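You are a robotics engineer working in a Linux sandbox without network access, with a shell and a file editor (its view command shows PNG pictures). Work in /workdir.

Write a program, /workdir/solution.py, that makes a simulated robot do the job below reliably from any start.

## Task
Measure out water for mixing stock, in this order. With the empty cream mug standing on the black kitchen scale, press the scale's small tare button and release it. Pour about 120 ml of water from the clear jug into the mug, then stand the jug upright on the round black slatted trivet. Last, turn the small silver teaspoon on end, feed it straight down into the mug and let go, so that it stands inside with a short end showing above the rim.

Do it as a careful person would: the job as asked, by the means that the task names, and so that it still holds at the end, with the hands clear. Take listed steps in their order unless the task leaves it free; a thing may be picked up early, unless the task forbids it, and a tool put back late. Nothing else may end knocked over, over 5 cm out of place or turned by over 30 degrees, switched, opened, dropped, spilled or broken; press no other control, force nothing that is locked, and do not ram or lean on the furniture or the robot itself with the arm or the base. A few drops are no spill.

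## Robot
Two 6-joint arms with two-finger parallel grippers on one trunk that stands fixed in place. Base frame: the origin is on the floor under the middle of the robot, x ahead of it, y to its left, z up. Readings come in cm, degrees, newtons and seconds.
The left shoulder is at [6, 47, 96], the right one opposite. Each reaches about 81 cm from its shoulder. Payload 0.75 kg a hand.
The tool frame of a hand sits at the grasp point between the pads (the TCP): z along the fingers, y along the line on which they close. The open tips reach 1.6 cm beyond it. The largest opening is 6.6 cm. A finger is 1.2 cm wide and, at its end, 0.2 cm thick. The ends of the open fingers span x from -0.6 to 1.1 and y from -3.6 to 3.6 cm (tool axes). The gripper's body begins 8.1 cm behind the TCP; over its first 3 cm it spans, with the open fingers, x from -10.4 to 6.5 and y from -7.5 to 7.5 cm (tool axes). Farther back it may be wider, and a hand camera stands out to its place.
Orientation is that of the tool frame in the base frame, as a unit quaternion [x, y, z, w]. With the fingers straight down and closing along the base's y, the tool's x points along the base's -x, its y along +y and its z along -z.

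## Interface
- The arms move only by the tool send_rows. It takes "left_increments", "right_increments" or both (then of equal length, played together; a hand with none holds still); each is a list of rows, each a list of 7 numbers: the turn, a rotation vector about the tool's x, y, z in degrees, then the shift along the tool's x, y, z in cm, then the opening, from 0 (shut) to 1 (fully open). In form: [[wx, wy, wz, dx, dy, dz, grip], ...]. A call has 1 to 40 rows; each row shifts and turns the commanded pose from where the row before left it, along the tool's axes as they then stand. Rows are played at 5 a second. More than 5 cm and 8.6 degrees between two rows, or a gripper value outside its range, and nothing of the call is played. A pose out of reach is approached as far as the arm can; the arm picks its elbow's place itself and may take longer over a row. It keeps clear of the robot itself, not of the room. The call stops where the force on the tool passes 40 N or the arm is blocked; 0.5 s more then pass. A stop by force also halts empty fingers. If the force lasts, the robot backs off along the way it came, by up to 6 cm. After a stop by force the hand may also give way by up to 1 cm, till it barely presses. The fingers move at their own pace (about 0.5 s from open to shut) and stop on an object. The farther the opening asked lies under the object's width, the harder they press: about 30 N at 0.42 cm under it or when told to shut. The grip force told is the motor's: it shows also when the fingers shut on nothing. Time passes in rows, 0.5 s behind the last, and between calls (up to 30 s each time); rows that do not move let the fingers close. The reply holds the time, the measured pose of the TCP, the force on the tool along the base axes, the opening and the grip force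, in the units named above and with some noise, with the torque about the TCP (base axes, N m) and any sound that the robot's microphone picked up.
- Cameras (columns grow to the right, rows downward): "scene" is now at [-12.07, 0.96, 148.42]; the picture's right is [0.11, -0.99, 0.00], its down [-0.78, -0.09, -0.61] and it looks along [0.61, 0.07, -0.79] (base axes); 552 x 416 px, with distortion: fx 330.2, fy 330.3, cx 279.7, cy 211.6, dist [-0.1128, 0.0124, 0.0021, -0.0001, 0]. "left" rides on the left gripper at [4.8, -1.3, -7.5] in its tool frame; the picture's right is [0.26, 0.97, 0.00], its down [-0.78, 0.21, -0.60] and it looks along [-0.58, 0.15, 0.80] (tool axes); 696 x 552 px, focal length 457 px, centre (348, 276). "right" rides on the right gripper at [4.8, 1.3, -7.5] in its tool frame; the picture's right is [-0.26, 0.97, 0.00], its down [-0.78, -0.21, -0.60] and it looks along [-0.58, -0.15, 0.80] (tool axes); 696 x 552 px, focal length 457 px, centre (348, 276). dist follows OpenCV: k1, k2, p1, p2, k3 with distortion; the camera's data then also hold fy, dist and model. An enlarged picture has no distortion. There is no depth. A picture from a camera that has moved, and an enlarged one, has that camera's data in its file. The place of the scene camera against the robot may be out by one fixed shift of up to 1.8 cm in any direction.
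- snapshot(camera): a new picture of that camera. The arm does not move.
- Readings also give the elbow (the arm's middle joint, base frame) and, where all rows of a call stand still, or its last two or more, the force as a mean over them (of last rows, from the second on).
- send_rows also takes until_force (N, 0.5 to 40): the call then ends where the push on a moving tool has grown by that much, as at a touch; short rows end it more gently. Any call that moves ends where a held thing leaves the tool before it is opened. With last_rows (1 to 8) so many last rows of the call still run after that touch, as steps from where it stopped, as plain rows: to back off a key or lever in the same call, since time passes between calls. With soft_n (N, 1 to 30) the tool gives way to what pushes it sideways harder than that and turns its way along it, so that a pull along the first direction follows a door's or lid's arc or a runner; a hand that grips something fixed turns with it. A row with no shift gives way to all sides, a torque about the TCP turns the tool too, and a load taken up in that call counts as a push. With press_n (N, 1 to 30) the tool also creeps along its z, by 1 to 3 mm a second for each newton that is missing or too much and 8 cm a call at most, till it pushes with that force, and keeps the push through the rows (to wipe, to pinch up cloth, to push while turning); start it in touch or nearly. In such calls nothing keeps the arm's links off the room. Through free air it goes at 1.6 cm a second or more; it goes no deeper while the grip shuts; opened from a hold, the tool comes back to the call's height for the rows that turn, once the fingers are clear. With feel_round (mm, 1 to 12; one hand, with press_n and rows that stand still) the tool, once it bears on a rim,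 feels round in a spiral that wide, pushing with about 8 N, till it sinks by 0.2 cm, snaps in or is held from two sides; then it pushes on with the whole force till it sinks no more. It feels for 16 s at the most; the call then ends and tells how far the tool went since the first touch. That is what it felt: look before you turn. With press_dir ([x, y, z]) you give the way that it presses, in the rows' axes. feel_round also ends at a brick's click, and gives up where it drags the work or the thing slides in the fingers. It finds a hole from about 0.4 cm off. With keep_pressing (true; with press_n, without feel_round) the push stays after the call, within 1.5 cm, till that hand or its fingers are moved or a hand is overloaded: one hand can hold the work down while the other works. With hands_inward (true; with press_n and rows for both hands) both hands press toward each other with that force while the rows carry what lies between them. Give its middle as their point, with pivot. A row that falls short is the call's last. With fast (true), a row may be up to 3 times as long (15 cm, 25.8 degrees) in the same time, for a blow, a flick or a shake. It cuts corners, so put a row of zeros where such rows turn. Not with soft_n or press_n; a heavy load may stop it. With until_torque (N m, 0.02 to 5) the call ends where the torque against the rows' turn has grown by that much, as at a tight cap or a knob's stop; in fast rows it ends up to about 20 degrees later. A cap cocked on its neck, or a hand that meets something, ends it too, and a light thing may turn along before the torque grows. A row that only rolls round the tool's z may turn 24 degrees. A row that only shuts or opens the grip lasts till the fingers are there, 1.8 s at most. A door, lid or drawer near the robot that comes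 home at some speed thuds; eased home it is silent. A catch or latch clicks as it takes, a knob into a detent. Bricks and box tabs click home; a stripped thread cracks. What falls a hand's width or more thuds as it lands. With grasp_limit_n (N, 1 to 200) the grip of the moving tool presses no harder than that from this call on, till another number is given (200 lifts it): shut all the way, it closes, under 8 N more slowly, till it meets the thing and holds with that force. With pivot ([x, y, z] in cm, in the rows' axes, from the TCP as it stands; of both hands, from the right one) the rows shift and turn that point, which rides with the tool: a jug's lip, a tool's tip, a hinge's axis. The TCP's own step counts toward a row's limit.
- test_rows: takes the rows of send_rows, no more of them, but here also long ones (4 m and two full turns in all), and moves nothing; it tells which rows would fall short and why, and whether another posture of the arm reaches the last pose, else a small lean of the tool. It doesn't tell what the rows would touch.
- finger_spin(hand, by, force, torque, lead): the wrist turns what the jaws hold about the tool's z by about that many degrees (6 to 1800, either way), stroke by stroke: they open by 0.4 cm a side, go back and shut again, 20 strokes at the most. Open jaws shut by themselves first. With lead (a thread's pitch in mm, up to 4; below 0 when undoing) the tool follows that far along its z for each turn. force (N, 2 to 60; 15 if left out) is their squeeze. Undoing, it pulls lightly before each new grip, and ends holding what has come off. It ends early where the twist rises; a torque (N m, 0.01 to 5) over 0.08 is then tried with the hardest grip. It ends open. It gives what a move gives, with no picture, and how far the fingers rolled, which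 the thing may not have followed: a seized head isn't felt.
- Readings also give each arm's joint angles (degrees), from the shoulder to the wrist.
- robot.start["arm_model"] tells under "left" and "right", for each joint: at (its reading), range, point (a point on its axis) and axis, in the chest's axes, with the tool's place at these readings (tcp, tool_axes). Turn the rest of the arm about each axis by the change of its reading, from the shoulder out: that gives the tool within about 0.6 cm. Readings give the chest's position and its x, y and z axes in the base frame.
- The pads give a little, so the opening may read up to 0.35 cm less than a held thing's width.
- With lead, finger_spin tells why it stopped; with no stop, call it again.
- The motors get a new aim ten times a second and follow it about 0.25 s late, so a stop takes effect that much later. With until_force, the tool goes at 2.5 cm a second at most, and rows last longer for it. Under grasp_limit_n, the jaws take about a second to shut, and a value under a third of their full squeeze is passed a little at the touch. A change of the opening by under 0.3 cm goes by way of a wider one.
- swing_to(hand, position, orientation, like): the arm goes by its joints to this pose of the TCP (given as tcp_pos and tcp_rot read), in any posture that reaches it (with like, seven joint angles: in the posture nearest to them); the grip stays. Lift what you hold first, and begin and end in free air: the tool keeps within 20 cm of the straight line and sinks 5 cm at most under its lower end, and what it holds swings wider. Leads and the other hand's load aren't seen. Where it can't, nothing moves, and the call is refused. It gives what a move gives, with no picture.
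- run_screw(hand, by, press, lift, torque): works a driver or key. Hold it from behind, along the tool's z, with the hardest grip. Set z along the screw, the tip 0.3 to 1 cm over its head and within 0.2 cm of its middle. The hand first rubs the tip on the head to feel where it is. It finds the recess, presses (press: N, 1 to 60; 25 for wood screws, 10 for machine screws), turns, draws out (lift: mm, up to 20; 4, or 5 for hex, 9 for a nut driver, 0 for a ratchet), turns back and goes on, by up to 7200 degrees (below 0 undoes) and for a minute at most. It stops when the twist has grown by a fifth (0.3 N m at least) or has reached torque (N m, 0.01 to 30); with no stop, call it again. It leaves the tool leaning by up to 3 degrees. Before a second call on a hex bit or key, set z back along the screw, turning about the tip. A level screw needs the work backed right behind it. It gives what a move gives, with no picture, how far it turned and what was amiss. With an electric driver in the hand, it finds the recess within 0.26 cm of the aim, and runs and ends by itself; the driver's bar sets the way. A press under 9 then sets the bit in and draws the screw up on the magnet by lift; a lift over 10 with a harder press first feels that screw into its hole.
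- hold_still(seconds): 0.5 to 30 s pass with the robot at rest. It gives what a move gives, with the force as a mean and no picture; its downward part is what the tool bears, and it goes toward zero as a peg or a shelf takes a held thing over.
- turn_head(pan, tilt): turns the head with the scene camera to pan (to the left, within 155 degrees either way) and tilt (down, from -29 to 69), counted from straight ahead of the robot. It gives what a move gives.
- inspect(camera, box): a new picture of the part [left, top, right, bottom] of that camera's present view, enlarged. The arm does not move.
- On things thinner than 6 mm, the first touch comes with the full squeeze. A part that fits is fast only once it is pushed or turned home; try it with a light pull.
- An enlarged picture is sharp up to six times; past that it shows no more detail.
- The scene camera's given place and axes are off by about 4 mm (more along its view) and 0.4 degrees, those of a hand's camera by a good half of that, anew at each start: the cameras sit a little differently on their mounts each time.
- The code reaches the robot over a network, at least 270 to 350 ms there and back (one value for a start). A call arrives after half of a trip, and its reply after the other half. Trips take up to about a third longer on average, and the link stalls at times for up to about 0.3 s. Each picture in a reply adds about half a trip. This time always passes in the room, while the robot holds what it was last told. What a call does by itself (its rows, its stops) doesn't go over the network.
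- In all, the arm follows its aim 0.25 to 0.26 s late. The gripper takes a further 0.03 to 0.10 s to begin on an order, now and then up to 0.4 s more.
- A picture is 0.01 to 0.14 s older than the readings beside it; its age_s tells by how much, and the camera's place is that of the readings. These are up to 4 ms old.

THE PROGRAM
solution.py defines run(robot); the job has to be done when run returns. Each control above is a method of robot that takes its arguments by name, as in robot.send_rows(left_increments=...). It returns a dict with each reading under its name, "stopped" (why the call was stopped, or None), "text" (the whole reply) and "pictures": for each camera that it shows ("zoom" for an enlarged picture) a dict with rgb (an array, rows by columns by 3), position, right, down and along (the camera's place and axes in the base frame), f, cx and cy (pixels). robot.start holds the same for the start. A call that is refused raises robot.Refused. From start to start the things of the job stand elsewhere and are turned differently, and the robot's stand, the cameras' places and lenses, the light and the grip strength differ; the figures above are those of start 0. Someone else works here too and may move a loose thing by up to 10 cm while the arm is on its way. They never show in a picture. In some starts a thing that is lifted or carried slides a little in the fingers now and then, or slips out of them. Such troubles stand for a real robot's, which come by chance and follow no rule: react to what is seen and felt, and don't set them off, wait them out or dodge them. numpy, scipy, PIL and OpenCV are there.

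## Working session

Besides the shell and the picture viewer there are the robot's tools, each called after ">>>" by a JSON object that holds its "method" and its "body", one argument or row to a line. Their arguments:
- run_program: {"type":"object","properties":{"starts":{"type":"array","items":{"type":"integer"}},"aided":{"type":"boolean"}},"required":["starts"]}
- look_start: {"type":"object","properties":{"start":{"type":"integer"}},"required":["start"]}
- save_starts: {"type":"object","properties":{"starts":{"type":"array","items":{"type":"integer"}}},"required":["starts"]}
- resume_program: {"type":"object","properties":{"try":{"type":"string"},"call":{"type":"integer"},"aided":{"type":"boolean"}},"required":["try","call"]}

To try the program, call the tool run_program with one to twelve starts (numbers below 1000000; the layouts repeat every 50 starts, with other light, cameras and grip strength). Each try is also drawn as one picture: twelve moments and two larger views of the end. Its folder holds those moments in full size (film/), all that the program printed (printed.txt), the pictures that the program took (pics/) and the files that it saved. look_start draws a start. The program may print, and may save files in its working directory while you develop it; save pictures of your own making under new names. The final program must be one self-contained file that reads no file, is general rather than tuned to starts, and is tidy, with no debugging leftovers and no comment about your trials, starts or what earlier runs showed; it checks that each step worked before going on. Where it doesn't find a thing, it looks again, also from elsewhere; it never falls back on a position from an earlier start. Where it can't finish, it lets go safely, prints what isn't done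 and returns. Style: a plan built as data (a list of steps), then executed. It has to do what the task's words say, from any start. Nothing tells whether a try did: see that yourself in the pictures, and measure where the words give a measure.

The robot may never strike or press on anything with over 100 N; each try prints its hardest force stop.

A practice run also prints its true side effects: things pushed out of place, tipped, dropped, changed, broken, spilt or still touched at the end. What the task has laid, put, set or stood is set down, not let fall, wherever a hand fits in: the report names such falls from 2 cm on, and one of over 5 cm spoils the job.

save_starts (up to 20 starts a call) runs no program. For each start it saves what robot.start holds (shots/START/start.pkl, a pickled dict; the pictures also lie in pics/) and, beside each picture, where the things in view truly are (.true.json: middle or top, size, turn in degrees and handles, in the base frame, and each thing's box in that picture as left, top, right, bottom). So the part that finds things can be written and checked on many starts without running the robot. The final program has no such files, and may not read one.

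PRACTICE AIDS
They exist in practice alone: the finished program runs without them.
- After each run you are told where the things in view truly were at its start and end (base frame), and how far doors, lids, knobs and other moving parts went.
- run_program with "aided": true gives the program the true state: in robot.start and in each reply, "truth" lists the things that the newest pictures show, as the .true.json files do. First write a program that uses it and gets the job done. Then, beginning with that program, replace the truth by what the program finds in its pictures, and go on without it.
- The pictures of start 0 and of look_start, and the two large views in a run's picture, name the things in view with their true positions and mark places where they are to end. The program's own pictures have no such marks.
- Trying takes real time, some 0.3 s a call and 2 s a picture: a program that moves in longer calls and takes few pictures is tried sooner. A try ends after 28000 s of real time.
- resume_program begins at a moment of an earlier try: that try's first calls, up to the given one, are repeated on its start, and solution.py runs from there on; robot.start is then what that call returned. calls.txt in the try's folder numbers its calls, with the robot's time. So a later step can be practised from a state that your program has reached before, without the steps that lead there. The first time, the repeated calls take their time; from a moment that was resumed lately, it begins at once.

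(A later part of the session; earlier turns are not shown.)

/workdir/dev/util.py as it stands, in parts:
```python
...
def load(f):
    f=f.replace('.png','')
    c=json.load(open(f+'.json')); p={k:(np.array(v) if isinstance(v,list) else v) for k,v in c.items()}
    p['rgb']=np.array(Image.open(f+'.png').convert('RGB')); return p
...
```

```bash
cd /workdir; grep -n -A22 "=== pick up the teaspoon" runs/013_start20/log.txt | cut -c1-260; echo; grep -n -A45 "=== pick up the teaspoon" runs/013_start19/log.txt | cut -c1-260
```

```text
133:[127 153.4] === pick up the teaspoon
134-[128 153.4] fit#33 panel m=0.75 at [38.7 14.5 85. ] yaw -0 lean 0 moved [-0.  0. -0.] [0. 0. 0.]  | kitchen scale:[39.0, 15.5, 85.9] yaw -90.0 tilt 0 z [85.0, 86.8]
135-[129 153.4] fit#34 mug m=0.50 at [40.5 14.5 86.8] yaw -0 lean 0 moved [0. 0. 0.] [0. 0. 0.]  | mug:[40.8, 13.7, 91.5] yaw -90.0 tilt 0 z [86.8, 96.3]
136-[133 158.1] fit#35 spoon m=0.68 at [28.1 42.6 85. ] yaw 45 lean 0 moved [-0. -0.  0.] [ 0.   0.  -0.1] ctr [28.1 42.6 85.7] | teaspoon:[28.5, 43.6, 85.7] yaw 45.0 tilt 0 z [85.0, 86.4]
137-[134 164.1]   left rows 15 pos [24.67, 39.1, 94.89] F [-0.8, -0.1, 5.9] w 4.46 q [23.0, -26.6, 0.0, 137.3, 0.0, 68.4, 67.6]  
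138-[135 165.1]   left rows 1 pos [24.61, 39.05, 94.48] F [-1.0, 3.0, 4.1] w 4.46 q [23.2, -25.6, 0.0, 137.5, -0.1, 68.2, 68.4]  
139-[136 165.1] fit#36 spoon m=0.69 at [28.1 43.3 84.4] yaw 46 lean 1 moved [ 0.   0.6 -0.5] [-1.   0.4  0.6] ctr [28.1 43.3 85.1] | teaspoon:[28.5, 43.6, 85.7] yaw 45.0 tilt 0 z [85.0, 86.4]
140-[137 167.9]   left rows 6 pos [24.42, 39.57, 89.1] F [-0.9, -1.0, 7.9] w 4.46 q [21.4, -20.4, 0.0, 145.2, 0.7, 54.9, 66.4]  
141-[138 167.9] fit#37 spoon m=0.67 at [28.3 43.7 84.4] yaw 46 lean 1 moved [ 0.2  0.4 -0. ] [-0.4 -0.2  0.5] ctr [28.3 43.7 85.1] | teaspoon:[28.5, 43.6, 85.7] yaw 45.0 tilt 0 z [85.0, 86.4]
142-[139 169.9]   left rows 2 pos [24.88, 39.95, 87.32] F [-0.7, -1.7, 7.1] w 2.77 q [19.5, -17.8, 0.0, 147.3, 1.3, 49.0, 64.6]  
143-[140 170.8]   left rows 1 pos [24.72, 40.12, 87.09] F [1.3, -2.6, 6.0] w 2.77 q [19.2, -17.7, 0.0, 147.9, 1.3, 48.5, 64.2]  
144-[141 175.6]   left rows 20 pos [24.72, 40.12, 86.68] F [-1.8, 1.8, 16.1] w 2.7 q [19.1, -16.8, 0.0, 148.1, 1.5, 47.6, 64.1]  
145-[142 176.7]   left rows 3 pos [24.76, 40.11, 86.7] F [-1.7, 2.7, 9.0] w 2.16 q [19.2, -16.8, 0.0, 148.1, 1.4, 47.5, 64.3] stopped in row 1 (left hand): the force on the tool passed its limit at 40 N (the readings are from after the stop); the commanded pos
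146-[143 179.1]   left rows 8 pos [24.53, 40.15, 90.98] F [3.4, -1.5, -10.1] w 0.83 q [19.1, -23.0, 0.0, 142.9, 1.3, 60.1, 64.4]  
147-[143 179.1] === stand the teaspoon in the mug
148-[144 184.7]   left rows 24 pos [40.12, 15.9, 113.27] F [0.3, -1.4, 5.8] w 0.83 q [19.0, 2.1, 0.0, 112.5, 100.4, 68.4, 61.5]  
149-[145 185.9]   left rows 2 pos [40.44, 16.05, 111.34] F [-0.2, -2.3, 5.5] w 0.83 q [18.7, 4.0, 0.0, 114.4, 102.2, 69.3, 59.1]  
150-[146 185.9] fit#38 mug m=0.50 at [40.4 14.5 86.8] yaw -90 lean 0 moved [-0. -0.  0.] [0. 0. 0.]  | mug:[40.8, 13.7, 91.5] yaw -90.0 tilt 0 z [86.8, 96.3]
151-[147 185.9] fit#39 spoon m=0.60 at [ 39.5  12.8 105.8] yaw 124 lean 88 moved [-1.  -1.8 -0.5] [-4.4 -2.3  1.2] ctr [ 39.4  13.5 105.8] | teaspoon:[39.6, 14.5, 105.4] yaw 126.0 tilt 89 z [98.4, 112.4]
152-[147 185.9] fit#40 spoon m=0.32 at [ 42.4  15.2 107. ] yaw 86 lean 100 moved [ 1.9 -1.5  0.5] [-0.7 10.   1.4] ctr [ 42.5  14.5 106.9] | teaspoon:[39.6, 14.5, 105.4] yaw 126.0 tilt 89 z [98.4, 112.4]
153-[148 188.9]   left rows 3 pos [41.32, 17.76, 111.34] F [-13.0, 2.0, -0.2] w 0.83 q [14.9, 7.5, 0.0, 111.1, 99.6, 77.1, 59.6]  
154-[149 189.9]   left rows 1 pos [41.6, 17.67, 111.77] F [-13.3, 1.1, 0.7] w 0.83 q [14.8, 8.1, 0.0, 109.7, 99.6, 77.8, 59.7]  
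155-[150 189.9] fit#41 mug m=0.50 at [40.4 14.5 86.8] yaw -90 lean 0 moved [-0.  0.  0.] [0. 0. 0.]  | mug:[40.8, 13.7, 91.5] yaw -90.0 tilt 0 z [86.8, 96.3]

151:[145 212.7] === pick up the teaspoon
152-[146 212.7] fit#36 panel m=0.76 at [31.8  6.8 85. ] yaw -0 lean 0 moved [ 0. -0. -0.] [0. 0. 0.]  | kitchen scale:[32.2, 7.0, 85.9] yaw -90.0 tilt 0 z [85.0, 86.8]
153-[147 212.7] fit#37 mug m=0.47 at [33.7  6.8 86.8] yaw -0 lean 0 moved [0. 0. 0.] [0. 0. 0.]  | mug:[34.0, 5.2, 91.5] yaw -90.0 tilt 0 z [86.8, 96.3]
154-[151 218.2] fit#38 spoon m=0.71 at [34.2 30.  85. ] yaw 134 lean 0 moved [0.6 0.4 0. ] [ 0.   0.  -1.1] ctr [34.2 30.  85.7] | teaspoon:[34.5, 30.2, 85.7] yaw 134.0 tilt 0 z [85.0, 86.4]
155-[152 227.3]   left rows 28 pos [37.79, 26.31, 95.03] F [1.7, -0.2, 5.4] w 4.49 q [33.1, 7.0, 0.0, 102.6, -0.1, 70.2, 157.1]  
156-[153 228.5]   left rows 1 pos [37.76, 26.31, 94.53] F [1.6, -2.1, 5.6] w 4.49 q [33.1, 7.4, 0.0, 103.1, -0.1, 69.4, 156.8]  
157-[154 228.5] fit#39 spoon m=0.63 at [33.1 29.2 84.8] yaw 137 lean 1 moved [-0.9 -0.6 -0.2] [ 0.7 -0.2  3.2] ctr [33.1 29.2 85.5] | teaspoon:[34.5, 30.2, 85.7] yaw 134.0 tilt 0 z [85.0, 86.4]
158-[155 231.6]   left rows 6 pos [36.91, 25.93, 89.45] F [2.4, -1.3, 5.5] w 4.49 q [34.0, 10.9, 0.0, 108.9, 0.5, 60.6, 160.7]  
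159-[156 231.6] fit#40 spoon m=0.62 at [33.4 29.8 84.8] yaw 138 lean 1 moved [ 0.3  0.6 -0. ] [0.3 0.  0.9] ctr [33.4 29.8 85.5] | teaspoon:[34.5, 30.2, 85.7] yaw 134.0 tilt 0 z [85.0, 86.4]
160-[157 233.8]   left rows 2 pos [37.14, 26.23, 87.49] F [2.4, -1.9, 6.1] w 2.78 q [33.3, 12.8, 0.0, 110.5, 1.0, 57.1, 160.8]  
161-[158 235.0]   left rows 1 pos [37.2, 26.41, 87.42] F [1.2, -2.5, 4.7] w 2.78 q [33.0, 12.9, 0.0, 110.5, 1.0, 57.0, 160.6]  
162-[159 239.9]   left rows 20 pos [37.25, 26.48, 86.83] F [-0.9, -0.1, 9.4] w 2.78 q [32.9, 13.5, 0.0, 111.0, 1.0, 55.8, 160.3]  
163-[160 241.5]   left rows 3 pos [37.2, 26.43, 86.8] F [4.3, -2.4, 7.1] w 0.78 q [32.9, 13.5, 0.0, 111.1, 1.1, 55.8, 160.2]  
164-[161 243.4]   left rows 8 pos [36.86, 26.7, 87.84] F [5.5, -3.1, 4.5] w 0.0 q [32.9, 12.7, 0.0, 109.9, 1.0, 59.5, 160.3] stopped in row 6 (left hand): the held thing left the tool; the commanded pose is now the measured one 
165-[161 243.4] TROUBLE the left arm was stopped: stopped in row 6 (left hand): the held thing left the tool; the commanded pose is now the measured one
166-[162 245.1]   left rows 3 pos [36.8, 26.71, 87.73] F [1.3, -1.1, 0.6] w 3.51 q [32.9, 12.7, 0.0, 110.2, 1.1, 59.1, 160.3]  
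167-[163 247.7]   left rows 8 pos [36.91, 26.8, 98.05] F [-0.1, -0.4, -9.0] w 3.51 q [32.6, 6.2, 0.0, 97.6, 1.0, 80.1, 160.3]  
168-[164 254.0]   left rows 27 pos [27.78, 45.19, 117.18] F [0.7, -2.2, -9.9] w 3.51 q [3.7, -22.9, 0.0, 91.0, 1.2, 111.3, 4.4]  
169:[164 254.0] === pick up the teaspoon
170-[165 254.0] fit#41 panel m=0.77 at [31.8  6.8 85. ] yaw -0 lean 0 moved [-0. -0.  0.] [ 0.  0. -0.]  | kitchen scale:[32.2, 7.0, 85.9] yaw -90.0 tilt 0 z [85.0, 86.8]
171-[166 254.0] fit#42 mug m=0.49 at [33.6  6.8 86.8] yaw -0 lean 0 moved [-0.  0.  0.] [0. 0. 0.]  | mug:[34.0, 5.2, 91.5] yaw -90.0 tilt 0 z [86.8, 96.3]
172-[167 254.0] fit#43 spoon m=0.54 at [34.9 30.9 85. ] yaw 122 lean 0 moved [0.7 0.9 0. ] [  0.    0.  -11.5] ctr [34.9 30.9 85.7] | teaspoon:[35.1, 31.0, 85.7] yaw 124.0 tilt 18 z [84.6, 86.9]
173-[168 263.1]   left rows 27 pos [37.91, 26.55, 95.84] F [1.8, -3.2, 6.8] w 4.49 q [33.0, 5.6, 0.0, 102.8, -0.8, 70.0, 155.2]  
174-[169 264.3]   left rows 2 pos [37.67, 26.67, 94.55] F [1.8, -1.6, 5.6] w 4.49 q [32.9, 6.9, 0.0, 103.7, -0.3, 69.2, 155.4]  
175-[170 264.3] fit#44 spoon m=0.59 at [33.7 30.2 84.5] yaw 124 lean 1 moved [-1.  -0.6 -0.5] [0.1 0.6 2. ] ctr [33.7 30.2 85.2] | teaspoon:[35.1, 31.0, 85.7] yaw 124.0 tilt 18 z [84.6, 86.9]
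176-[171 267.3]   left rows 6 pos [36.6, 26.0, 89.09] F [3.1, -1.9, 6.1] w 4.49 q [34.2, 10.3, 0.0, 110.5, 0.7, 58.7, 158.1]  
177-[172 267.3] fit#45 spoon m=0.49 at [34.1 30.8 84.5] yaw 125 lean 0 moved [0.4 0.7 0.1] [ 0.  -0.2  0.8] ctr [34.1 30.8 85.2] | teaspoon:[35.1, 31.0, 85.7] yaw 124.0 tilt 18 z [84.6, 86.9]
178-[173 269.5]   left rows 2 pos [36.82, 26.43, 87.4] F [2.3, -2.6, 6.7] w 2.81 q [33.5, 11.9, 0.0, 112.1, 0.5, 55.5, 158.5]  
179-[174 270.6]   left rows 1 pos [36.92, 26.78, 87.17] F [-5.9, 2.0, 1.6] w 2.81 q [33.1, 12.2, 0.0, 112.2, 0.2, 55.6, 158.4]  
180-[175 271.8]   left rows 1 pos [36.88, 26.84, 87.1] F [-4.9, 1.5, 1.7] w 2.81 q [33.0, 12.3, 0.0, 112.2, 0.2, 55.7, 157.8]  
181-[176 276.6]   left rows 20 pos [37.1, 26.74, 86.84] F [-2.2, 2.0, 9.0] w 2.81 q [33.0, 12.7, 0.0, 112.2, 0.3, 54.8, 157.5]  
182-[177 278.3]   left rows 3 pos [37.19, 26.66, 87.02] F [0.2, -0.8, 12.4] w 0.17 q [33.0, 12.5, 0.0, 112.0, 0.2, 54.9, 158.0]  
183-[178 280.8]   left rows 8 pos [36.74, 27.0, 89.99] F [-0.8, 0.8, -9.7] w 0.17 q [33.0, 10.2, 0.0, 108.8, 0.1, 63.2, 158.0]  
184-[178 280.8] === stand the teaspoon in the mug
185-[179 286.8]   left rows 25 pos [33.25, 8.54, 114.05] F [0.8, -1.1, 5.9] w 0.17 q [36.0, -3.0, 0.0, 117.9, 111.3, 54.2, 55.5]  
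186-[180 288.3]   left rows 3 pos [33.58, 8.23, 111.33] F [1.5, -1.0, 6.7] w 0.17 q [36.3, -0.4, 0.0, 119.9, 113.9, 54.7, 52.8]  
187-[181 288.3] fit#46 mug m=0.48 at [33.6  6.8 86.8] yaw -90 lean 0 moved [ 0. -0.  0.] [0. 0. 0.]  | mug:[34.0, 5.2, 91.5] yaw -90.0 tilt 0 z [86.8, 96.3]
188-[182 288.3] fit#47 spoon m=0.44 at [ 30.3   5.2 105.7] yaw 131 lean 93 moved [-2.3 -2.4 -0.6] [-1.   2.6  4. ] ctr [ 31.    5.3 105.7] | teaspoon:[31.7, 5.7, 104.5] yaw 77.0 tilt 89 z [97.4, 111.5]
189-[182 288.3] fit#48 spoon m=0.45 at [ 32.1   5.4 105.6] yaw 122 lean 88 moved [-2.  -2.4 -0.6] [ 1.  -2.1 -4.5] ctr [ 31.4   5.3 105.7] | teaspoon:[31.7, 5.7, 104.5] yaw 77.0 tilt 89 z [97.4, 111.5]
190-[183 292.1]   left rows 4 pos [35.28, 10.54, 111.7] F [0.1, -2.4, 6.9] w 0.17 q [31.3, 1.0, 0.0, 120.6, 115.4, 62.0, 48.6]  
191-[184 293.2]   left rows 1 pos [35.44, 10.68, 111.69] F [-2.9, 0.6, 3.0] w 0.17 q [31.0, 1.1, 0.0, 120.7, 115.5, 62.3, 48.4]  
192-[185 293.2] fit#49 mug m=0.49 at [33.6  6.8 86.8] yaw -90 lean 0 moved [-0. -0.  0.] [0. 0. 0.]  | mug:[34.0, 5.2, 91.5] yaw -90.0 tilt 0 z [86.8, 96.3]
193-[186 293.2] fit#50 spoon m=0.48 at [ 32.1   7.2 106. ] yaw -141 lean 91 moved [-0.6 -0.1 -0.2] [-0.   1.  -0.8] ctr [ 32.8   7.2 106. ] | teaspoon:[33.7, 7.5, 104.9] yaw 5.0 tilt 87 z [97.9, 111.9]
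194-[186 293.2] fit#51 spoon m=0.41 at [ 34.    7.3 106. ] yaw -94 lean 90 moved [-0.3 -0.  -0.1] [-0.2  0.   1. ] ctr [ 33.3   7.3 106. ] | teaspoon:[33.7, 7.5, 104.9] yaw 5.0 tilt 87 z [97.9, 111.9]
195-[187 296.3]   left rows 1 pos [35.87, 10.79, 111.75] F [-13.2, 6.8, -1.8] w 0.17 q [30.5, 1.2, 0.0, 119.9, 114.6, 61.9, 48.5]  
196-[188 297.4]   left rows 1 pos [36.09, 10.61, 112.08] F [-12.3, 6.0, -2.0] w 0.17 q [30.4, 1.3, 0.0, 118.6, 113.2, 61.4, 49.7]  
197-[189 297.4] fit#52 mug m=0.50 at [33.6  6.8 86.8] yaw -90 lean 0 moved [-0.  0.  0.] [0. 0. 0.]  | mug:[34.0, 5.2, 91.5] yaw -90.0 tilt 0 z [86.8, 96.3]
198-[190 297.4] fit#53 spoon m=0.52 at [ 33.    7.2 106.2] yaw 14 lean 89 moved [ 0.  -0.  -0.1] [-0.  -1.  -0.1] ctr [ 33.7   7.2 106.2] | teaspoon:[34.6, 7.6, 105.3] yaw 17.0 tilt 86 z [98.3, 112.4]
199-[190 297.4] fit#54 spoon m=0.48 at [ 34.9   7.3 106.3] yaw 10 lean 92 moved [0.5 0.  0. ] [0.  1.7 0.1] ctr [ 34.2   7.3 106.3] | teaspoon:[34.6, 7.6, 105.3] yaw 17.0 tilt 86 z [98.3, 112.4]
200-[191 301.1]   left rows 5 pos [36.29, 10.65, 109.68] F [0.1, -1.9, 6.6] w 0.17 q [30.4, 4.0, 0.0, 120.8, 116.1, 63.3, 45.1]  
201-[192 301.1] weigh 115
202-[193 303.2]   left rows 3 pos [36.11, 10.72, 107.62] F [2.3, -2.1, 6.0] w 0.17 q [30.4, 6.1, 0.0, 122.8, 117.8, 65.0, 41.6]  
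203-[194 303.2] weigh 115
204-[195 305.5]   left rows 4 pos [36.11, 10.73, 105.1] F [1.5, -1.7, 6.3] w 0.17 q [30.5, 9.4, 0.0, 124.4, 119.7, 67.3, 36.8]  
205-[196 305.5] weigh 115
206-[197 307.9]   left rows 5 pos [35.96, 10.64, 102.03] F [3.1, -2.2, 7.0] w 0.17 q [30.5, 14.2, 0.0, 125.4, 121.1, 70.7, 31.7]  
207-[198 307.9] weigh 116
208-[199 309.7]   left rows 1 pos [35.98, 10.69, 101.46] F [2.5, -2.6, 6.5] w 0.17 q [30.4, 15.0, 0.0, 125.8, 121.6, 71.2, 30.3]  
209-[200 309.7] weigh 115
210-[201 311.4]   left rows 1 pos [36.05, 10.71, 101.14] F [0.9, -2.0, 6.0] w 0.17 q [30.4, 15.5, 0.0, 125.9, 122.0, 71.3, 29.9]  
211-[202 311.4] weigh 115
212-[203 313.1]   left rows 1 pos [36.04, 10.72, 100.77] F [2.2, -3.0, 6.5] w 0.17 q [30.4, 16.1, 0.0, 126.0, 122.2, 71.8, 29.2]  
213-[204 313.1] weigh 206
214-[205 315.4]   left rows 3 pos [36.04, 10.8, 100.7] F [-1.8, -1.2, 4.6] w 2.99 q [30.4, 16.2, 0.0, 126.2, 122.4, 72.1, 29.0]  
```

```bash
cd /workdir; grep -A25 "=== stand the jug" runs/013_start19/log.txt | cut -c1-290; echo; cat runs/013_start19/printed.txt; ls runs/013_start19; cat dev/moves.py
```

```text
[134 190.7] === stand the jug on the trivet
[135 190.7] fit#30 trivet m=0.60 at [ 55.8 -17.5  85. ] yaw -14 lean 0 moved [-0.1  0.   0. ] [0. 0. 0.]  | trivet:[56.2, -17.2, 85.9] yaw 94.0 tilt 0 z [85.0, 86.8]
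[136 195.6]   right rows 16 pos [56.22, -27.72, 99.63] F [-15.3, -7.0, -3.3] w 0.52 q [33.3, 15.0, 0.0, 113.3, -115.7, 39.4, 141.8]  
[137 195.6] fit#31 jug m=0.72 at [ 54.8 -18.3  90.6] yaw -95 lean 2 moved [-0.4 -0.7 -0. ] [-0.4  0.5 -0.4] ctr [ 54.7 -20.2  97.8] | water jug:[55.5, -19.8, 97.6] yaw -96.0 tilt 2 z [90.1, 105.2]
[137 195.6] fit#32 jug m=0.72 at [ 54.7 -18.3  90.6] yaw -95 lean 2 moved [-0.5 -0.7  0. ] [-0.4  0.5 -0.8] ctr [ 54.6 -20.2  97.8] | water jug:[55.5, -19.8, 97.6] yaw -96.0 tilt 2 z [90.1, 105.2]
[138 195.6] fit#33 trivet m=0.65 at [ 55.8 -17.5  85. ] yaw -14 lean 0 moved [ 0. -0.  0.] [0. 0. 0.]  | trivet:[56.2, -17.2, 85.9] yaw 94.0 tilt 0 z [85.0, 86.8]
[139 199.8]   right rows 5 pos [57.43, -26.73, 97.66] F [-13.0, -9.9, -1.8] w 0.52 q [33.8, 19.8, 0.0, 110.3, -116.3, 41.0, 141.2]  
[140 202.1]   right rows 7 pos [57.69, -26.4, 96.36] F [4.0, 0.7, 6.2] w 0.52 q [34.0, 22.5, 0.0, 110.4, -121.1, 43.6, 148.0]  
[141 203.8]   right rows 3 pos [57.64, -26.44, 96.28] F [-1.9, -2.6, 3.7] w 3.22 q [34.0, 22.6, 0.0, 110.5, -121.0, 43.8, 148.5]  
[142 206.2]   right rows 7 pos [49.11, -25.7, 99.74] F [11.3, 8.6, -4.5] w 3.22 q [43.4, 8.8, 0.0, 123.3, -110.3, 49.1, 141.9]  
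[143 212.7]   right rows 28 pos [27.47, -45.37, 116.76] F [-0.1, 1.2, -10.3] w 3.22 q [3.8, -23.4, 0.0, 92.3, 0.6, 111.1, 4.2]  
[144 212.7] fit#34 jug m=0.69 at [ 56.9 -17.3  86.8] yaw -95 lean 0 moved [0. 0. 0.] [ 0.   0.  -0.1] ctr [ 56.7 -19.   94. ] | water jug:[57.4, -18.6, 94.0] yaw -95.0 tilt 0 z [86.8, 101.3]
[145 212.7] fit#35 trivet m=0.64 at [ 55.8 -17.5  85. ] yaw -14 lean 0 moved [-0.  0.  0.] [0. 0. 0.]  | trivet:[56.2, -17.2, 85.9] yaw 94.0 tilt 0 z [85.0, 86.8]
[145 212.7] === pick up the teaspoon
[146 212.7] fit#36 panel m=0.76 at [31.8  6.8 85. ] yaw -0 lean 0 moved [ 0. -0. -0.] [0. 0. 0.]  | kitchen scale:[32.2, 7.0, 85.9] yaw -90.0 tilt 0 z [85.0, 86.8]
[147 212.7] fit#37 mug m=0.47 at [33.7  6.8 86.8] yaw -0 lean 0 moved [0. 0. 0.] [0. 0. 0.]  | mug:[34.0, 5.2, 91.5] yaw -90.0 tilt 0 z [86.8, 96.3]
[151 218.2] fit#38 spoon m=0.71 at [34.2 30.  85. ] yaw 134 lean 0 moved [0.6 0.4 0. ] [ 0.   0.  -1.1] ctr [34.2 30.  85.7] | teaspoon:[34.5, 30.2, 85.7] yaw 134.0 tilt 0 z [85.0, 86.4]
[152 227.3]   left rows 28 pos [37.79, 26.31, 95.03] F [1.7, -0.2, 5.4] w 4.49 q [33.1, 7.0, 0.0, 102.6, -0.1, 70.2, 157.1]  
[153 228.5]   left rows 1 pos [37.76, 26.31, 94.53] F [1.6, -2.1, 5.6] w 4.49 q [33.1, 7.4, 0.0, 103.1, -0.1, 69.4, 156.8]  
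[154 228.5] fit#39 spoon m=0.63 at [33.1 29.2 84.8] yaw 137 lean 1 moved [-0.9 -0.6 -0.2] [ 0.7 -0.2  3.2] ctr [33.1 29.2 85.5] | teaspoon:[34.5, 30.2, 85.7] yaw 134.0 tilt 0 z [85.0, 86.4]
[155 231.6]   left rows 6 pos [36.91, 25.93, 89.45] F [2.4, -1.3, 5.5] w 4.49 q [34.0, 10.9, 0.0, 108.9, 0.5, 60.6, 160.7]  
[156 231.6] fit#40 spoon m=0.62 at [33.4 29.8 84.8] yaw 138 lean 1 moved [ 0.3  0.6 -0. ] [0.3 0.  0.9] ctr [33.4 29.8 85.5] | teaspoon:[34.5, 30.2, 85.7] yaw 134.0 tilt 0 z [85.0, 86.4]
[157 233.8]   left rows 2 pos [37.14, 26.23, 87.49] F [2.4, -1.9, 6.1] w 2.78 q [33.3, 12.8, 0.0, 110.5, 1.0, 57.1, 160.8]  
[158 235.0]   left rows 1 pos [37.2, 26.41, 87.42] F [1.2, -2.5, 4.7] w 2.78 q [33.0, 12.9, 0.0, 110.5, 1.0, 57.0, 160.6]  
[159 239.9]   left rows 20 pos [37.25, 26.48, 86.83] F [-0.9, -0.1, 9.4] w 2.78 q [32.9, 13.5, 0.0, 111.0, 1.0, 55.8, 160.3]  
[160 241.5]   left rows 3 pos [37.2, 26.43, 86.8] F [4.3, -2.4, 7.1] w 0.78 q [32.9, 13.5, 0.0, 111.1, 1.1, 55.8, 160.2]  

Could not pick up the teaspoon: the left arm was stopped: stopped in row 6 (left hand): the held thing left the tool; the commanded pose is now the measured one.
Done, with 115 g of water in the mug.
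calls.txt
film
film.png
fit000_panel.jpg
fit001_mug.jpg
fit002_jug.jpg
fit003_trivet.jpg
fit004_panel.jpg
fit005_panel.jpg
fit006_panel.jpg
fit007_mug.jpg
fit008_jug.jpg
fit009_jug.jpg
fit010_jug.jpg
fit011_jug.jpg
fit012_jug.jpg
fit013_jug.jpg
fit014_jug.jpg
fit015_jug.jpg
fit016_panel.jpg
fit017_mug.jpg
fit018_mug.jpg
fit019_jug.jpg
fit020_jug.jpg
fit021_mug.jpg
fit022_jug.jpg
fit023_jug.jpg
fit024_mug.jpg
fit025_jug.jpg
fit026_jug.jpg
fit027_mug.jpg
fit028_jug.jpg
fit029_jug.jpg
fit030_trivet.jpg
fit031_jug.jpg
fit032_jug.jpg
fit033_trivet.jpg
fit034_jug.jpg
fit035_trivet.jpg
fit036_panel.jpg
fit037_mug.jpg
fit038_spoon.jpg
fit039_spoon.jpg
fit040_spoon.jpg
fit041_panel.jpg
fit042_mug.jpg
fit043_spoon.jpg
fit044_spoon.jpg
fit045_spoon.jpg
fit046_mug.jpg
fit047_spoon.jpg
fit048_spoon.jpg
fit049_mug.jpg
fit050_spoon.jpg
fit051_spoon.jpg
fit052_mug.jpg
fit053_spoon.jpg
fit054_spoon.jpg
fits.pkl
log.txt
pics
printed.txt
solution.py
import re,sys,glob
for d in sorted(glob.glob(f'runs/{sys.argv[1]}_start*'),key=lambda s:int(s.split('start')[1])):
    last={}; step=''
    for l in open(d+'/log.txt'):
        if '===' in l: step=l.split('===')[1].strip()
        m=re.search(r'\| ([a-z ]+):\[([^\]]+)\] yaw (\S+) tilt (\S+)',l)
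        if not m: continue
        n=m[1]; p=[float(x) for x in m[2].split(',')]
        if n in last and p[2]<last[n][2]+0.15 and p[2]>last[n][2]-0.15 and abs(p[0]-last[n][0])+abs(p[1]-last[n][1])>0.6 and float(m[4])<2:
            print(d[5:],l[:12],step,'|',n,last[n],'->',p,m[3])
        last[n]=p
```

```bash
cd /workdir; for d in runs/012_start* runs/013_start*; do awk -v d=$d '/=== pick up/{on=1} /=== stand the tea/{on=0} on&&/rows 20 pos/{getline n; getline m; print d; print "  " $0; print "  " n; print "  " m}' $d/log.txt | sed 's/ q \[.*\]//' | cut -c1-130; done | head -150
```

```text
runs/012_start0
  [192 242.9]   left rows 20 pos [25.91, 43.96, 86.61] F [-1.1, 1.7, 10.9] w 2.64  
  [193 244.6]   left rows 3 pos [25.68, 43.83, 86.6] F [-5.1, 1.0, 15.3] w 0.8  
  [194 246.9]   left rows 8 pos [25.46, 43.85, 90.74] F [2.1, 0.0, -10.5] w 0.8  
runs/012_start1
  [131 176.7]   left rows 20 pos [21.51, 28.55, 94.88] F [0.0, 0.8, 5.8] w 4.51  
  [132 177.7]   left rows 1 pos [21.4, 28.49, 94.53] F [-0.4, -0.2, 6.4] w 4.51  
  [133 177.7] fit#35 spoon m=0.62 at [22.9 25.2 84.4] yaw -56 lean 1 moved [-1.   0.6 -0.5] [-0.7  0.3  3.9] ctr [22.9 25.2 85.1] 
runs/012_start1
  [138 188.5]   left rows 20 pos [20.91, 29.23, 86.67] F [0.3, -0.2, 16.3] w 2.59  
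  [139 190.2]   left rows 3 pos [20.67, 29.05, 86.65] F [-0.1, -3.9, 19.0] w 0.82  
  [140 192.6]   left rows 8 pos [20.51, 29.46, 90.54] F [1.1, -2.7, -8.9] w 0.82  
runs/012_start10
  [145 183.2]   left rows 20 pos [40.49, 33.23, 86.81] F [-0.8, -0.8, 8.5] w 2.57  
  [146 184.8]   left rows 3 pos [40.51, 33.31, 86.78] F [-4.3, 1.1, 4.1] w 0.18  
  [147 187.2]   left rows 8 pos [40.06, 33.57, 90.18] F [1.0, -0.5, -8.3] w 0.18  
runs/012_start14
  [170 244.1]   left rows 20 pos [33.26, 36.2, 86.7] F [0.7, -0.3, 14.2] w 2.58  
  [171 245.7]   left rows 3 pos [33.2, 36.0, 86.66] F [0.3, -1.8, 13.3] w 0.75  
  [172 248.2]   left rows 8 pos [32.73, 36.41, 90.24] F [0.4, -0.9, -10.7] w 0.75  
runs/012_start2
  [162 229.3]   left rows 20 pos [43.08, 25.84, 86.61] F [-0.9, 1.5, 8.9] w 2.6  
  [163 231.0]   left rows 3 pos [42.95, 25.62, 86.63] F [-7.3, 1.9, 4.0] w 0.8  
  [164 233.5]   left rows 8 pos [42.53, 26.01, 89.52] F [0.5, -0.8, -8.3] w 0.8  
runs/012_start3
  [150 202.7]   left rows 20 pos [30.79, 26.81, 95.07] F [1.6, -1.8, 7.1] w 4.49  
  [151 203.7]   left rows 1 pos [30.62, 26.87, 94.54] F [1.7, -1.1, 7.0] w 4.49  
  [152 203.7] fit#38 spoon m=0.55 at [33.2 23.1 84.8] yaw -67 lean 0 moved [ 0.9  0.5 -0.2] [-0.4  0.2 -4.4] ctr [33.2 23.1 85.5] 
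runs/012_start3
  [159 216.7]   left rows 20 pos [31.04, 27.32, 86.59] F [-2.4, 1.1, 10.3] w 2.56  
  [160 218.3]   left rows 3 pos [31.13, 27.38, 86.55] F [2.7, -1.3, 10.2] w 0.8  
  [161 220.8]   left rows 8 pos [30.51, 27.8, 90.02] F [-1.2, -0.1, -10.6] w 0.78  
runs/012_start3
  [170 237.9]   left rows 20 pos [30.69, 28.32, 95.89] F [1.3, -1.9, 6.7] w 4.49  
  [171 239.1]   left rows 2 pos [30.53, 28.56, 94.51] F [2.2, -1.7, 8.2] w 4.49  
  [172 240.2]   left rows 1 pos [30.45, 28.51, 94.46] F [-1.2, 0.9, 2.5] w 4.49  
runs/012_start3
  [180 253.1]   left rows 20 pos [30.69, 28.9, 86.61] F [1.0, -0.6, 16.2] w 2.56  
  [181 254.8]   left rows 3 pos [30.88, 28.96, 86.55] F [2.0, 2.2, 10.7] w 0.82  
  [182 257.2]   left rows 8 pos [30.22, 29.28, 89.92] F [-0.4, 0.4, -10.6] w 0.8  
runs/012_start38
  [161 220.2]   left rows 20 pos [53.16, 39.27, 86.63] F [2.0, -0.5, 9.6] w 2.58  
  [162 221.8]   left rows 3 pos [53.19, 39.04, 86.63] F [-0.7, -1.1, 7.5] w 0.78  
  [163 224.2]   left rows 8 pos [52.51, 39.28, 88.97] F [-2.0, -0.4, -10.5] w 0.78  
runs/012_start4
  [165 226.0]   left rows 20 pos [30.49, 22.3, 86.53] F [1.1, -1.1, 6.3] w 2.57  
  [166 227.7]   left rows 3 pos [30.48, 22.31, 86.52] F [2.6, -2.0, 5.6] w 0.81  
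  [167 230.1]   left rows 8 pos [30.06, 22.74, 90.0] F [0.0, 0.2, -10.4] w 0.79  
runs/012_start5
  [153 213.7]   left rows 20 pos [48.84, 24.28, 86.96] F [-1.5, 0.2, 10.8] w 2.6  
  [154 215.3]   left rows 3 pos [48.94, 24.35, 86.89] F [4.0, -0.7, 9.4] w 0.72  
  [155 217.8]   left rows 8 pos [48.37, 24.58, 89.39] F [-1.1, 0.7, -9.8] w 0.72  
runs/012_start6
  [149 198.8]   left rows 20 pos [33.4, 26.81, 95.14] F [1.3, -2.2, 6.4] w 4.51  
  [150 199.8]   left rows 1 pos [33.31, 26.82, 94.53] F [1.2, -1.7, 7.0] w 4.51  
  [151 199.8] fit#38 spoon m=0.62 at [36.7 27.7 84.5] yaw 13 lean 1 moved [-1.2 -0.2 -0.5] [-0.7  0.4  8.4] ctr [36.7 27.7 85.2] |
runs/012_start6
  [155 209.8]   left rows 20 pos [32.19, 27.03, 86.69] F [1.6, -1.3, 13.6] w 2.55  
  [156 211.4]   left rows 3 pos [32.24, 26.87, 86.7] F [2.7, -4.9, 14.8] w 0.83  
  [157 213.9]   left rows 8 pos [31.72, 27.38, 90.08] F [-2.3, -1.1, -10.4] w 0.83  
runs/012_start8
  [139 180.6]   left rows 20 pos [31.73, 23.22, 95.08] F [1.1, -1.7, 6.0] w 4.5  
  [140 181.7]   left rows 1 pos [31.69, 23.33, 94.51] F [1.4, -2.2, 6.1] w 4.5  
  [141 181.7] fit#35 spoon m=0.57 at [35.4 23.3 84.6] yaw 11 lean 1 moved [-0.9 -0.9 -0.4] [-0.6  0.1  4.2] ctr [35.4 23.3 85.3] |
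runs/012_start8
  [148 194.7]   left rows 20 pos [30.85, 22.95, 86.77] F [-0.9, 0.3, 9.1] w 2.58  
  [149 196.4]   left rows 3 pos [30.85, 22.92, 86.75] F [0.2, 0.0, 7.1] w 0.8  
  [150 198.8]   left rows 8 pos [30.34, 23.29, 90.14] F [0.3, 0.7, -10.2] w 0.8  
runs/012_start9
  [140 185.5]   left rows 20 pos [25.52, 33.26, 86.61] F [1.5, -4.1, 7.3] w 2.55  
  [141 187.2]   left rows 3 pos [25.4, 33.54, 86.6] F [3.6, 1.4, 9.9] w 0.78  
  [142 189.7]   left rows 8 pos [24.97, 33.69, 90.65] F [1.0, 0.8, -11.8] w 0.78  
runs/013_start11
  [159 227.1]   left rows 20 pos [31.85, 19.75, 86.57] F [1.3, -0.5, 9.4] w 2.78  
  [160 228.8]   left rows 3 pos [31.9, 19.77, 86.56] F [0.1, 0.0, 6.8] w 0.8  
  [161 231.2]   left rows 8 pos [31.52, 20.13, 89.83] F [-0.4, 0.0, -10.0] w 0.8  
runs/013_start12
  [158 221.4]   left rows 20 pos [44.45, 22.18, 86.63] F [3.9, -1.7, 9.4] w 2.79  
  [159 223.0]   left rows 3 pos [44.25, 21.99, 86.6] F [-3.5, 0.7, 7.6] w 0.82  
  [160 225.6]   left rows 8 pos [43.9, 22.32, 89.35] F [-2.4, 1.7, -9.5] w 0.82  
runs/013_start13
  [162 228.9]   left rows 20 pos [32.06, 24.7, 86.68] F [-1.0, -0.2, 7.7] w 2.82  
  [163 230.5]   left rows 3 pos [32.0, 24.86, 86.65] F [0.8, -1.1, 9.5] w 0.83  
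  [164 233.0]   left rows 8 pos [31.62, 25.24, 90.02] F [-0.1, 0.7, -11.0] w 0.83  
runs/013_start15
  [162 226.4]   left rows 20 pos [30.67, 46.48, 86.68] F [-5.2, 0.0, 7.5] w 2.77  
  [163 228.0]   left rows 3 pos [30.7, 46.48, 86.66] F [1.4, 1.8, 9.3] w 0.81  
  [164 230.5]   left rows 8 pos [30.27, 46.48, 90.67] F [2.0, -1.1, -10.4] w 0.0  
runs/013_start15
  [188 275.4]   left rows 20 pos [29.57, 46.47, 86.66] F [-1.7, 1.1, 8.5] w 2.82  
  [189 277.1]   left rows 3 pos [29.41, 46.42, 86.66] F [-7.1, 2.0, 4.4] w 0.79  
  [190 279.5]   left rows 8 pos [29.09, 46.41, 90.72] F [1.7, 1.9, -10.6] w 0.79  
runs/013_start16
  [152 202.5]   left rows 20 pos [30.76, 31.58, 95.04] F [1.5, -2.0, 5.7] w 4.5  
  [153 203.5]   left rows 1 pos [30.55, 31.64, 94.56] F [0.9, -1.2, 6.6] w 4.5  
  [154 203.5] fit#42 spoon m=0.65 at [34.9 29.4 84.7] yaw -43 lean 1 moved [ 0.6  1.2 -0.3] [-0.5  0.3  0. ] ctr [34.9 29.4 85.4] 
runs/013_start16
  [158 213.2]   left rows 20 pos [31.19, 32.73, 86.66] F [-0.8, 1.1, 13.9] w 2.8  
  [159 214.8]   left rows 3 pos [31.35, 32.82, 86.64] F [2.6, 2.0, 12.4] w 0.79  
  [160 217.3]   left rows 8 pos [30.63, 33.01, 90.19] F [-0.1, -1.3, -10.3] w 0.15  
runs/013_start17
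  [154 207.1]   left rows 20 pos [37.7, 33.62, 86.63] F [3.3, -0.1, 6.9] w 2.78  
  [155 208.7]   left rows 3 pos [37.71, 33.63, 86.64] F [3.4, -0.4, 5.3] w 0.83  
  [156 211.1]   left rows 8 pos [37.02, 33.89, 90.16] F [-2.4, 2.5, -9.6] w 0.83  
runs/013_start18
  [158 229.0]   left rows 20 pos [47.58, 21.21, 86.56] F [1.0, 0.5, 8.6] w 2.81  
  [159 230.6]   left rows 3 pos [47.51, 21.29, 86.56] F [-10.2, 5.8, 5.8] w 0.81  
  [160 233.0]   left rows 8 pos [47.23, 21.42, 89.03] F [0.1, -0.4, -8.7] w 0.81  
runs/013_start19
  [159 239.9]   left rows 20 pos [37.25, 26.48, 86.83] F [-0.9, -0.1, 9.4] w 2.78  
  [160 241.5]   left rows 3 pos [37.2, 26.43, 86.8] F [4.3, -2.4, 7.1] w 0.78  
  [161 243.4]   left rows 8 pos [36.86, 26.7, 87.84] F [5.5, -3.1, 4.5] w 0.0 stopped in row 6 (left hand): the held thing left th
runs/013_start19
  [176 276.6]   left rows 20 pos [37.1, 26.74, 86.84] F [-2.2, 2.0, 9.0] w 2.81  
  [177 278.3]   left rows 3 pos [37.19, 26.66, 87.02] F [0.2, -0.8, 12.4] w 0.17  
  [178 280.8]   left rows 8 pos [36.74, 27.0, 89.99] F [-0.8, 0.8, -9.7] w 0.17  
runs/013_start20
  [141 175.6]   left rows 20 pos [24.72, 40.12, 86.68] F [-1.8, 1.8, 16.1] w 2.7  
  [142 176.7]   left rows 3 pos [24.76, 40.11, 86.7] F [-1.7, 2.7, 9.0] w 2.16 stopped in row 1 (left hand): the force on the tool
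  [143 179.1]   left rows 8 pos [24.53, 40.15, 90.98] F [3.4, -1.5, -10.1] w 0.83  
runs/013_start21
  [149 209.0]   left rows 20 pos [45.53, 16.87, 86.66] F [1.8, -1.6, 9.7] w 2.82  
  [150 210.7]   left rows 3 pos [45.25, 16.69, 86.63] F [-9.0, 4.7, 6.3] w 0.81  
  [151 213.2]   left rows 8 pos [45.19, 17.25, 88.94] F [-1.1, 0.8, -9.4] w 0.81  
runs/013_start22
  [166 239.8]   left rows 20 pos [46.52, 27.86, 86.69] F [-0.8, -1.0, 7.7] w 2.8  
  [167 241.5]   left rows 3 pos [46.48, 27.81, 86.67] F [-4.9, 1.4, 5.7] w 0.78  
  [168 244.0]   left rows 8 pos [45.94, 28.15, 89.39] F [-1.2, 0.3, -10.0] w 0.78  
runs/013_start5
  [156 216.4]   left rows 20 pos [48.88, 23.44, 86.65] F [0.1, -0.4, 8.5] w 2.87  
  [157 218.0]   left rows 3 pos [48.72, 23.33, 86.67] F [-9.3, 3.7, 6.3] w 0.78  
  [158 220.5]   left rows 8 pos [48.38, 23.66, 89.13] F [-0.8, 0.8, -9.7] w 0.16  
```

```bash
cd /workdir; ls -la --time-style=full-iso runs/013_start5/solution.py runs/013_start*/printed.txt | cut -c30-; ls runs | tr '\n' ' '
```

```text
8 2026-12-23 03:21:22.258572437 +0000 runs/013_start11/printed.txt
8 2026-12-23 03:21:47.594571299 +0000 runs/013_start12/printed.txt
8 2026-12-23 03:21:54.934570970 +0000 runs/013_start13/printed.txt
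1 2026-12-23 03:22:47.270568619 +0000 runs/013_start15/printed.txt
8 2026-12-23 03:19:08.258578455 +0000 runs/013_start16/printed.txt
8 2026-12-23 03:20:38.882574385 +0000 runs/013_start17/printed.txt
8 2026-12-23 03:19:59.166576169 +0000 runs/013_start18/printed.txt
0 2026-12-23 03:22:49.486568520 +0000 runs/013_start19/printed.txt
8 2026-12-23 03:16:56.842584357 +0000 runs/013_start20/printed.txt
8 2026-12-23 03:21:04.634573228 +0000 runs/013_start21/printed.txt
8 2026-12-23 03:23:22.466567039 +0000 runs/013_start22/printed.txt
8 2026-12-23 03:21:59.150570780 +0000 runs/013_start5/printed.txt
3 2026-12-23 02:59:10.104075631 +0000 runs/013_start5/solution.py
003_start0 004_start9 005_start9 006_start9 007_start9 008_start1 008_start10 008_start11 008_start14 008_start20 008_start26 008_start29 008_start31 008_start38 008_start5 008_start7 008_start8 009_start1 009_start7 010_start1 010_start7 011_start1 011_start14 011_start38 011_start7 012_start0 012_start1 012_start10 012_start14 012_start2 012_start3 012_start38 012_start4 012_start5 012_start6 012_start8 012_start9 013_start11 013_start12 013_start13 013_start15 013_start16 013_start17 013_start18 013_start19 013_start20 013_start21 013_start22 013_start5 
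```

```bash
cd /workdir; ls shots/14 shots/14/pics; cat > dev/moved0.py <<'E'
import re,sys,glob,json
for d in sorted(glob.glob(f'runs/{sys.argv[1]}_start*'),key=lambda s:int(s.split('start')[1])):
    n=int(d.split('start')[1])%50
    T={}
    for f in glob.glob(f'shots/{n}/**/*.true.json',recursive=True):
        j=json.load(open(f))
        for t in (j if isinstance(j,list) else j.get('things',j.get('truth',[]))):
            if 'centre' in t: T[t['name']]=t
    first={}
    try: L=open(d+'/log.txt').readlines()
    except: continue
    for l in L:
        m=re.search(r'\| ([a-z ]+):\[([^\]]+)\] yaw (\S+) tilt (\S+)',l)
        if m and m[1] not in first: first[m[1]]=([float(x) for x in m[2].split(',')],m[3],l[:12])
    for k,(p,y,t) in first.items():
        if k in T and abs(p[0]-T[k]['centre'][0])+abs(p[1]-T[k]['centre'][1])>0.6: print(d,k,T[k]['centre'],T[k]['yaw'],'->',p,y,t)
E
for r in 008 011 012 013; do python3 dev/moved0.py $r; python3 dev/moves.py $r; done 2>&1 | cut -c1-200
```

```text
shots/14:
pics
start.pkl

shots/14/pics:
000_left.json
000_left.png
000_left.true.json
000_right.json
000_right.png
000_right.true.json
000_scene.json
000_scene.png
000_scene.true.json
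Traceback (most recent call last):
  File "/workdir/dev/moves.py", line 4, in <module>
    for l in open(d+'/log.txt'):
             ~~~~^^^^^^^^^^^^^^
FileNotFoundError: [Errno 2] No such file or directory: 'runs/008_start1/log.txt'
011_start7 [ 45  89.0]  turn the jug's handle towards the hand | water jug [36.7, -21.7, 92.2] -> [35.2, -25.1, 92.2] -108.0
011_start14 [ 44  84.8]  turn the jug's handle towards the hand | water jug [38.2, -22.0, 92.2] -> [36.2, -25.2, 92.2] -107.0
011_start14 [223 302.6]  pick up the teaspoon | teaspoon [29.0, 38.6, 85.7] -> [28.3, 38.8, 85.7] 155.0
011_start14 [253 353.6]  pick up the teaspoon | teaspoon [28.3, 38.8, 85.7] -> [27.7, 38.7, 85.7] 155.0
012_start0 [ 44  81.8]  turn the jug's handle towards the hand | water jug [24.8, -20.2, 92.2] -> [24.1, -22.8, 92.2] -102.0
012_start2 [ 38  80.1]  turn the jug's handle towards the hand | water jug [34.1, -19.7, 92.2] -> [33.5, -20.0, 92.2] -107.0
012_start3 [ 43  75.7]  turn the jug's handle towards the hand | water jug [32.5, -26.1, 92.2] -> [32.9, -27.0, 92.2] -105.0
012_start3 [169 230.5]  pick up the teaspoon | teaspoon [32.6, 23.1, 85.7] -> [32.7, 24.9, 85.7] -58.0
012_start4 [ 46  85.2]  turn the jug's handle towards the hand | water jug [40.9, -20.9, 92.2] -> [40.3, -24.3, 92.2] -107.0
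012_start5 [ 42  74.8]  turn the jug's handle towards the hand | water jug [38.4, -13.2, 92.2] -> [38.9, -13.9, 92.2] -106.0
012_start6 [ 38  71.4]  turn the jug's handle towards the hand | water jug [36.7, -20.8, 92.2] -> [37.2, -22.0, 92.2] -107.0
012_start14 [ 55 108.9]  turn the jug's handle towards the hand | water jug [38.2, -22.0, 92.2] -> [36.6, -25.0, 92.2] -109.0
013_start5 [ 41  73.4]  turn the jug's handle towards the hand | water jug [38.4, -13.2, 92.2] -> [38.3, -14.6, 92.2] -105.0
013_start11 [ 44  87.6]  turn the jug's handle towards the hand | water jug [35.5, -20.1, 92.2] -> [32.9, -22.6, 92.2] -103.0
013_start12 [ 39  76.8]  turn the jug's handle towards the hand | water jug [32.4, -26.4, 92.2] -> [31.9, -29.1, 92.2] -107.0
013_start13 [ 43  85.2]  turn the jug's handle towards the hand | water jug [37.7, -27.5, 92.2] -> [37.9, -30.5, 92.2] -107.0
013_start15 [ 41  79.6]  turn the jug's handle towards the hand | water jug [31.4, -12.5, 92.2] -> [32.2, -15.1, 92.2] -107.0
013_start16 [ 40  75.9]  turn the jug's handle towards the hand | water jug [34.0, -28.8, 92.2] -> [34.1, -31.7, 92.2] -108.0
013_start17 [ 36  68.5]  turn the jug's handle towards the hand | water jug [33.8, -12.1, 92.2] -> [34.2, -14.2, 92.2] -106.0
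013_start18 [ 46  89.3]  turn the jug's handle towards the hand | water jug [33.7, -18.8, 92.2] -> [32.2, -20.0, 92.2] -106.0
013_start19 [ 46  91.8]  turn the jug's handle towards the hand | water jug [32.4, -19.3, 92.2] -> [30.9, -23.1, 92.2] -111.0
013_start22 [ 43  83.9]  turn the jug's handle towards the hand | water jug [33.9, -19.1, 92.2] -> [34.6, -19.9, 92.2] -105.0
```

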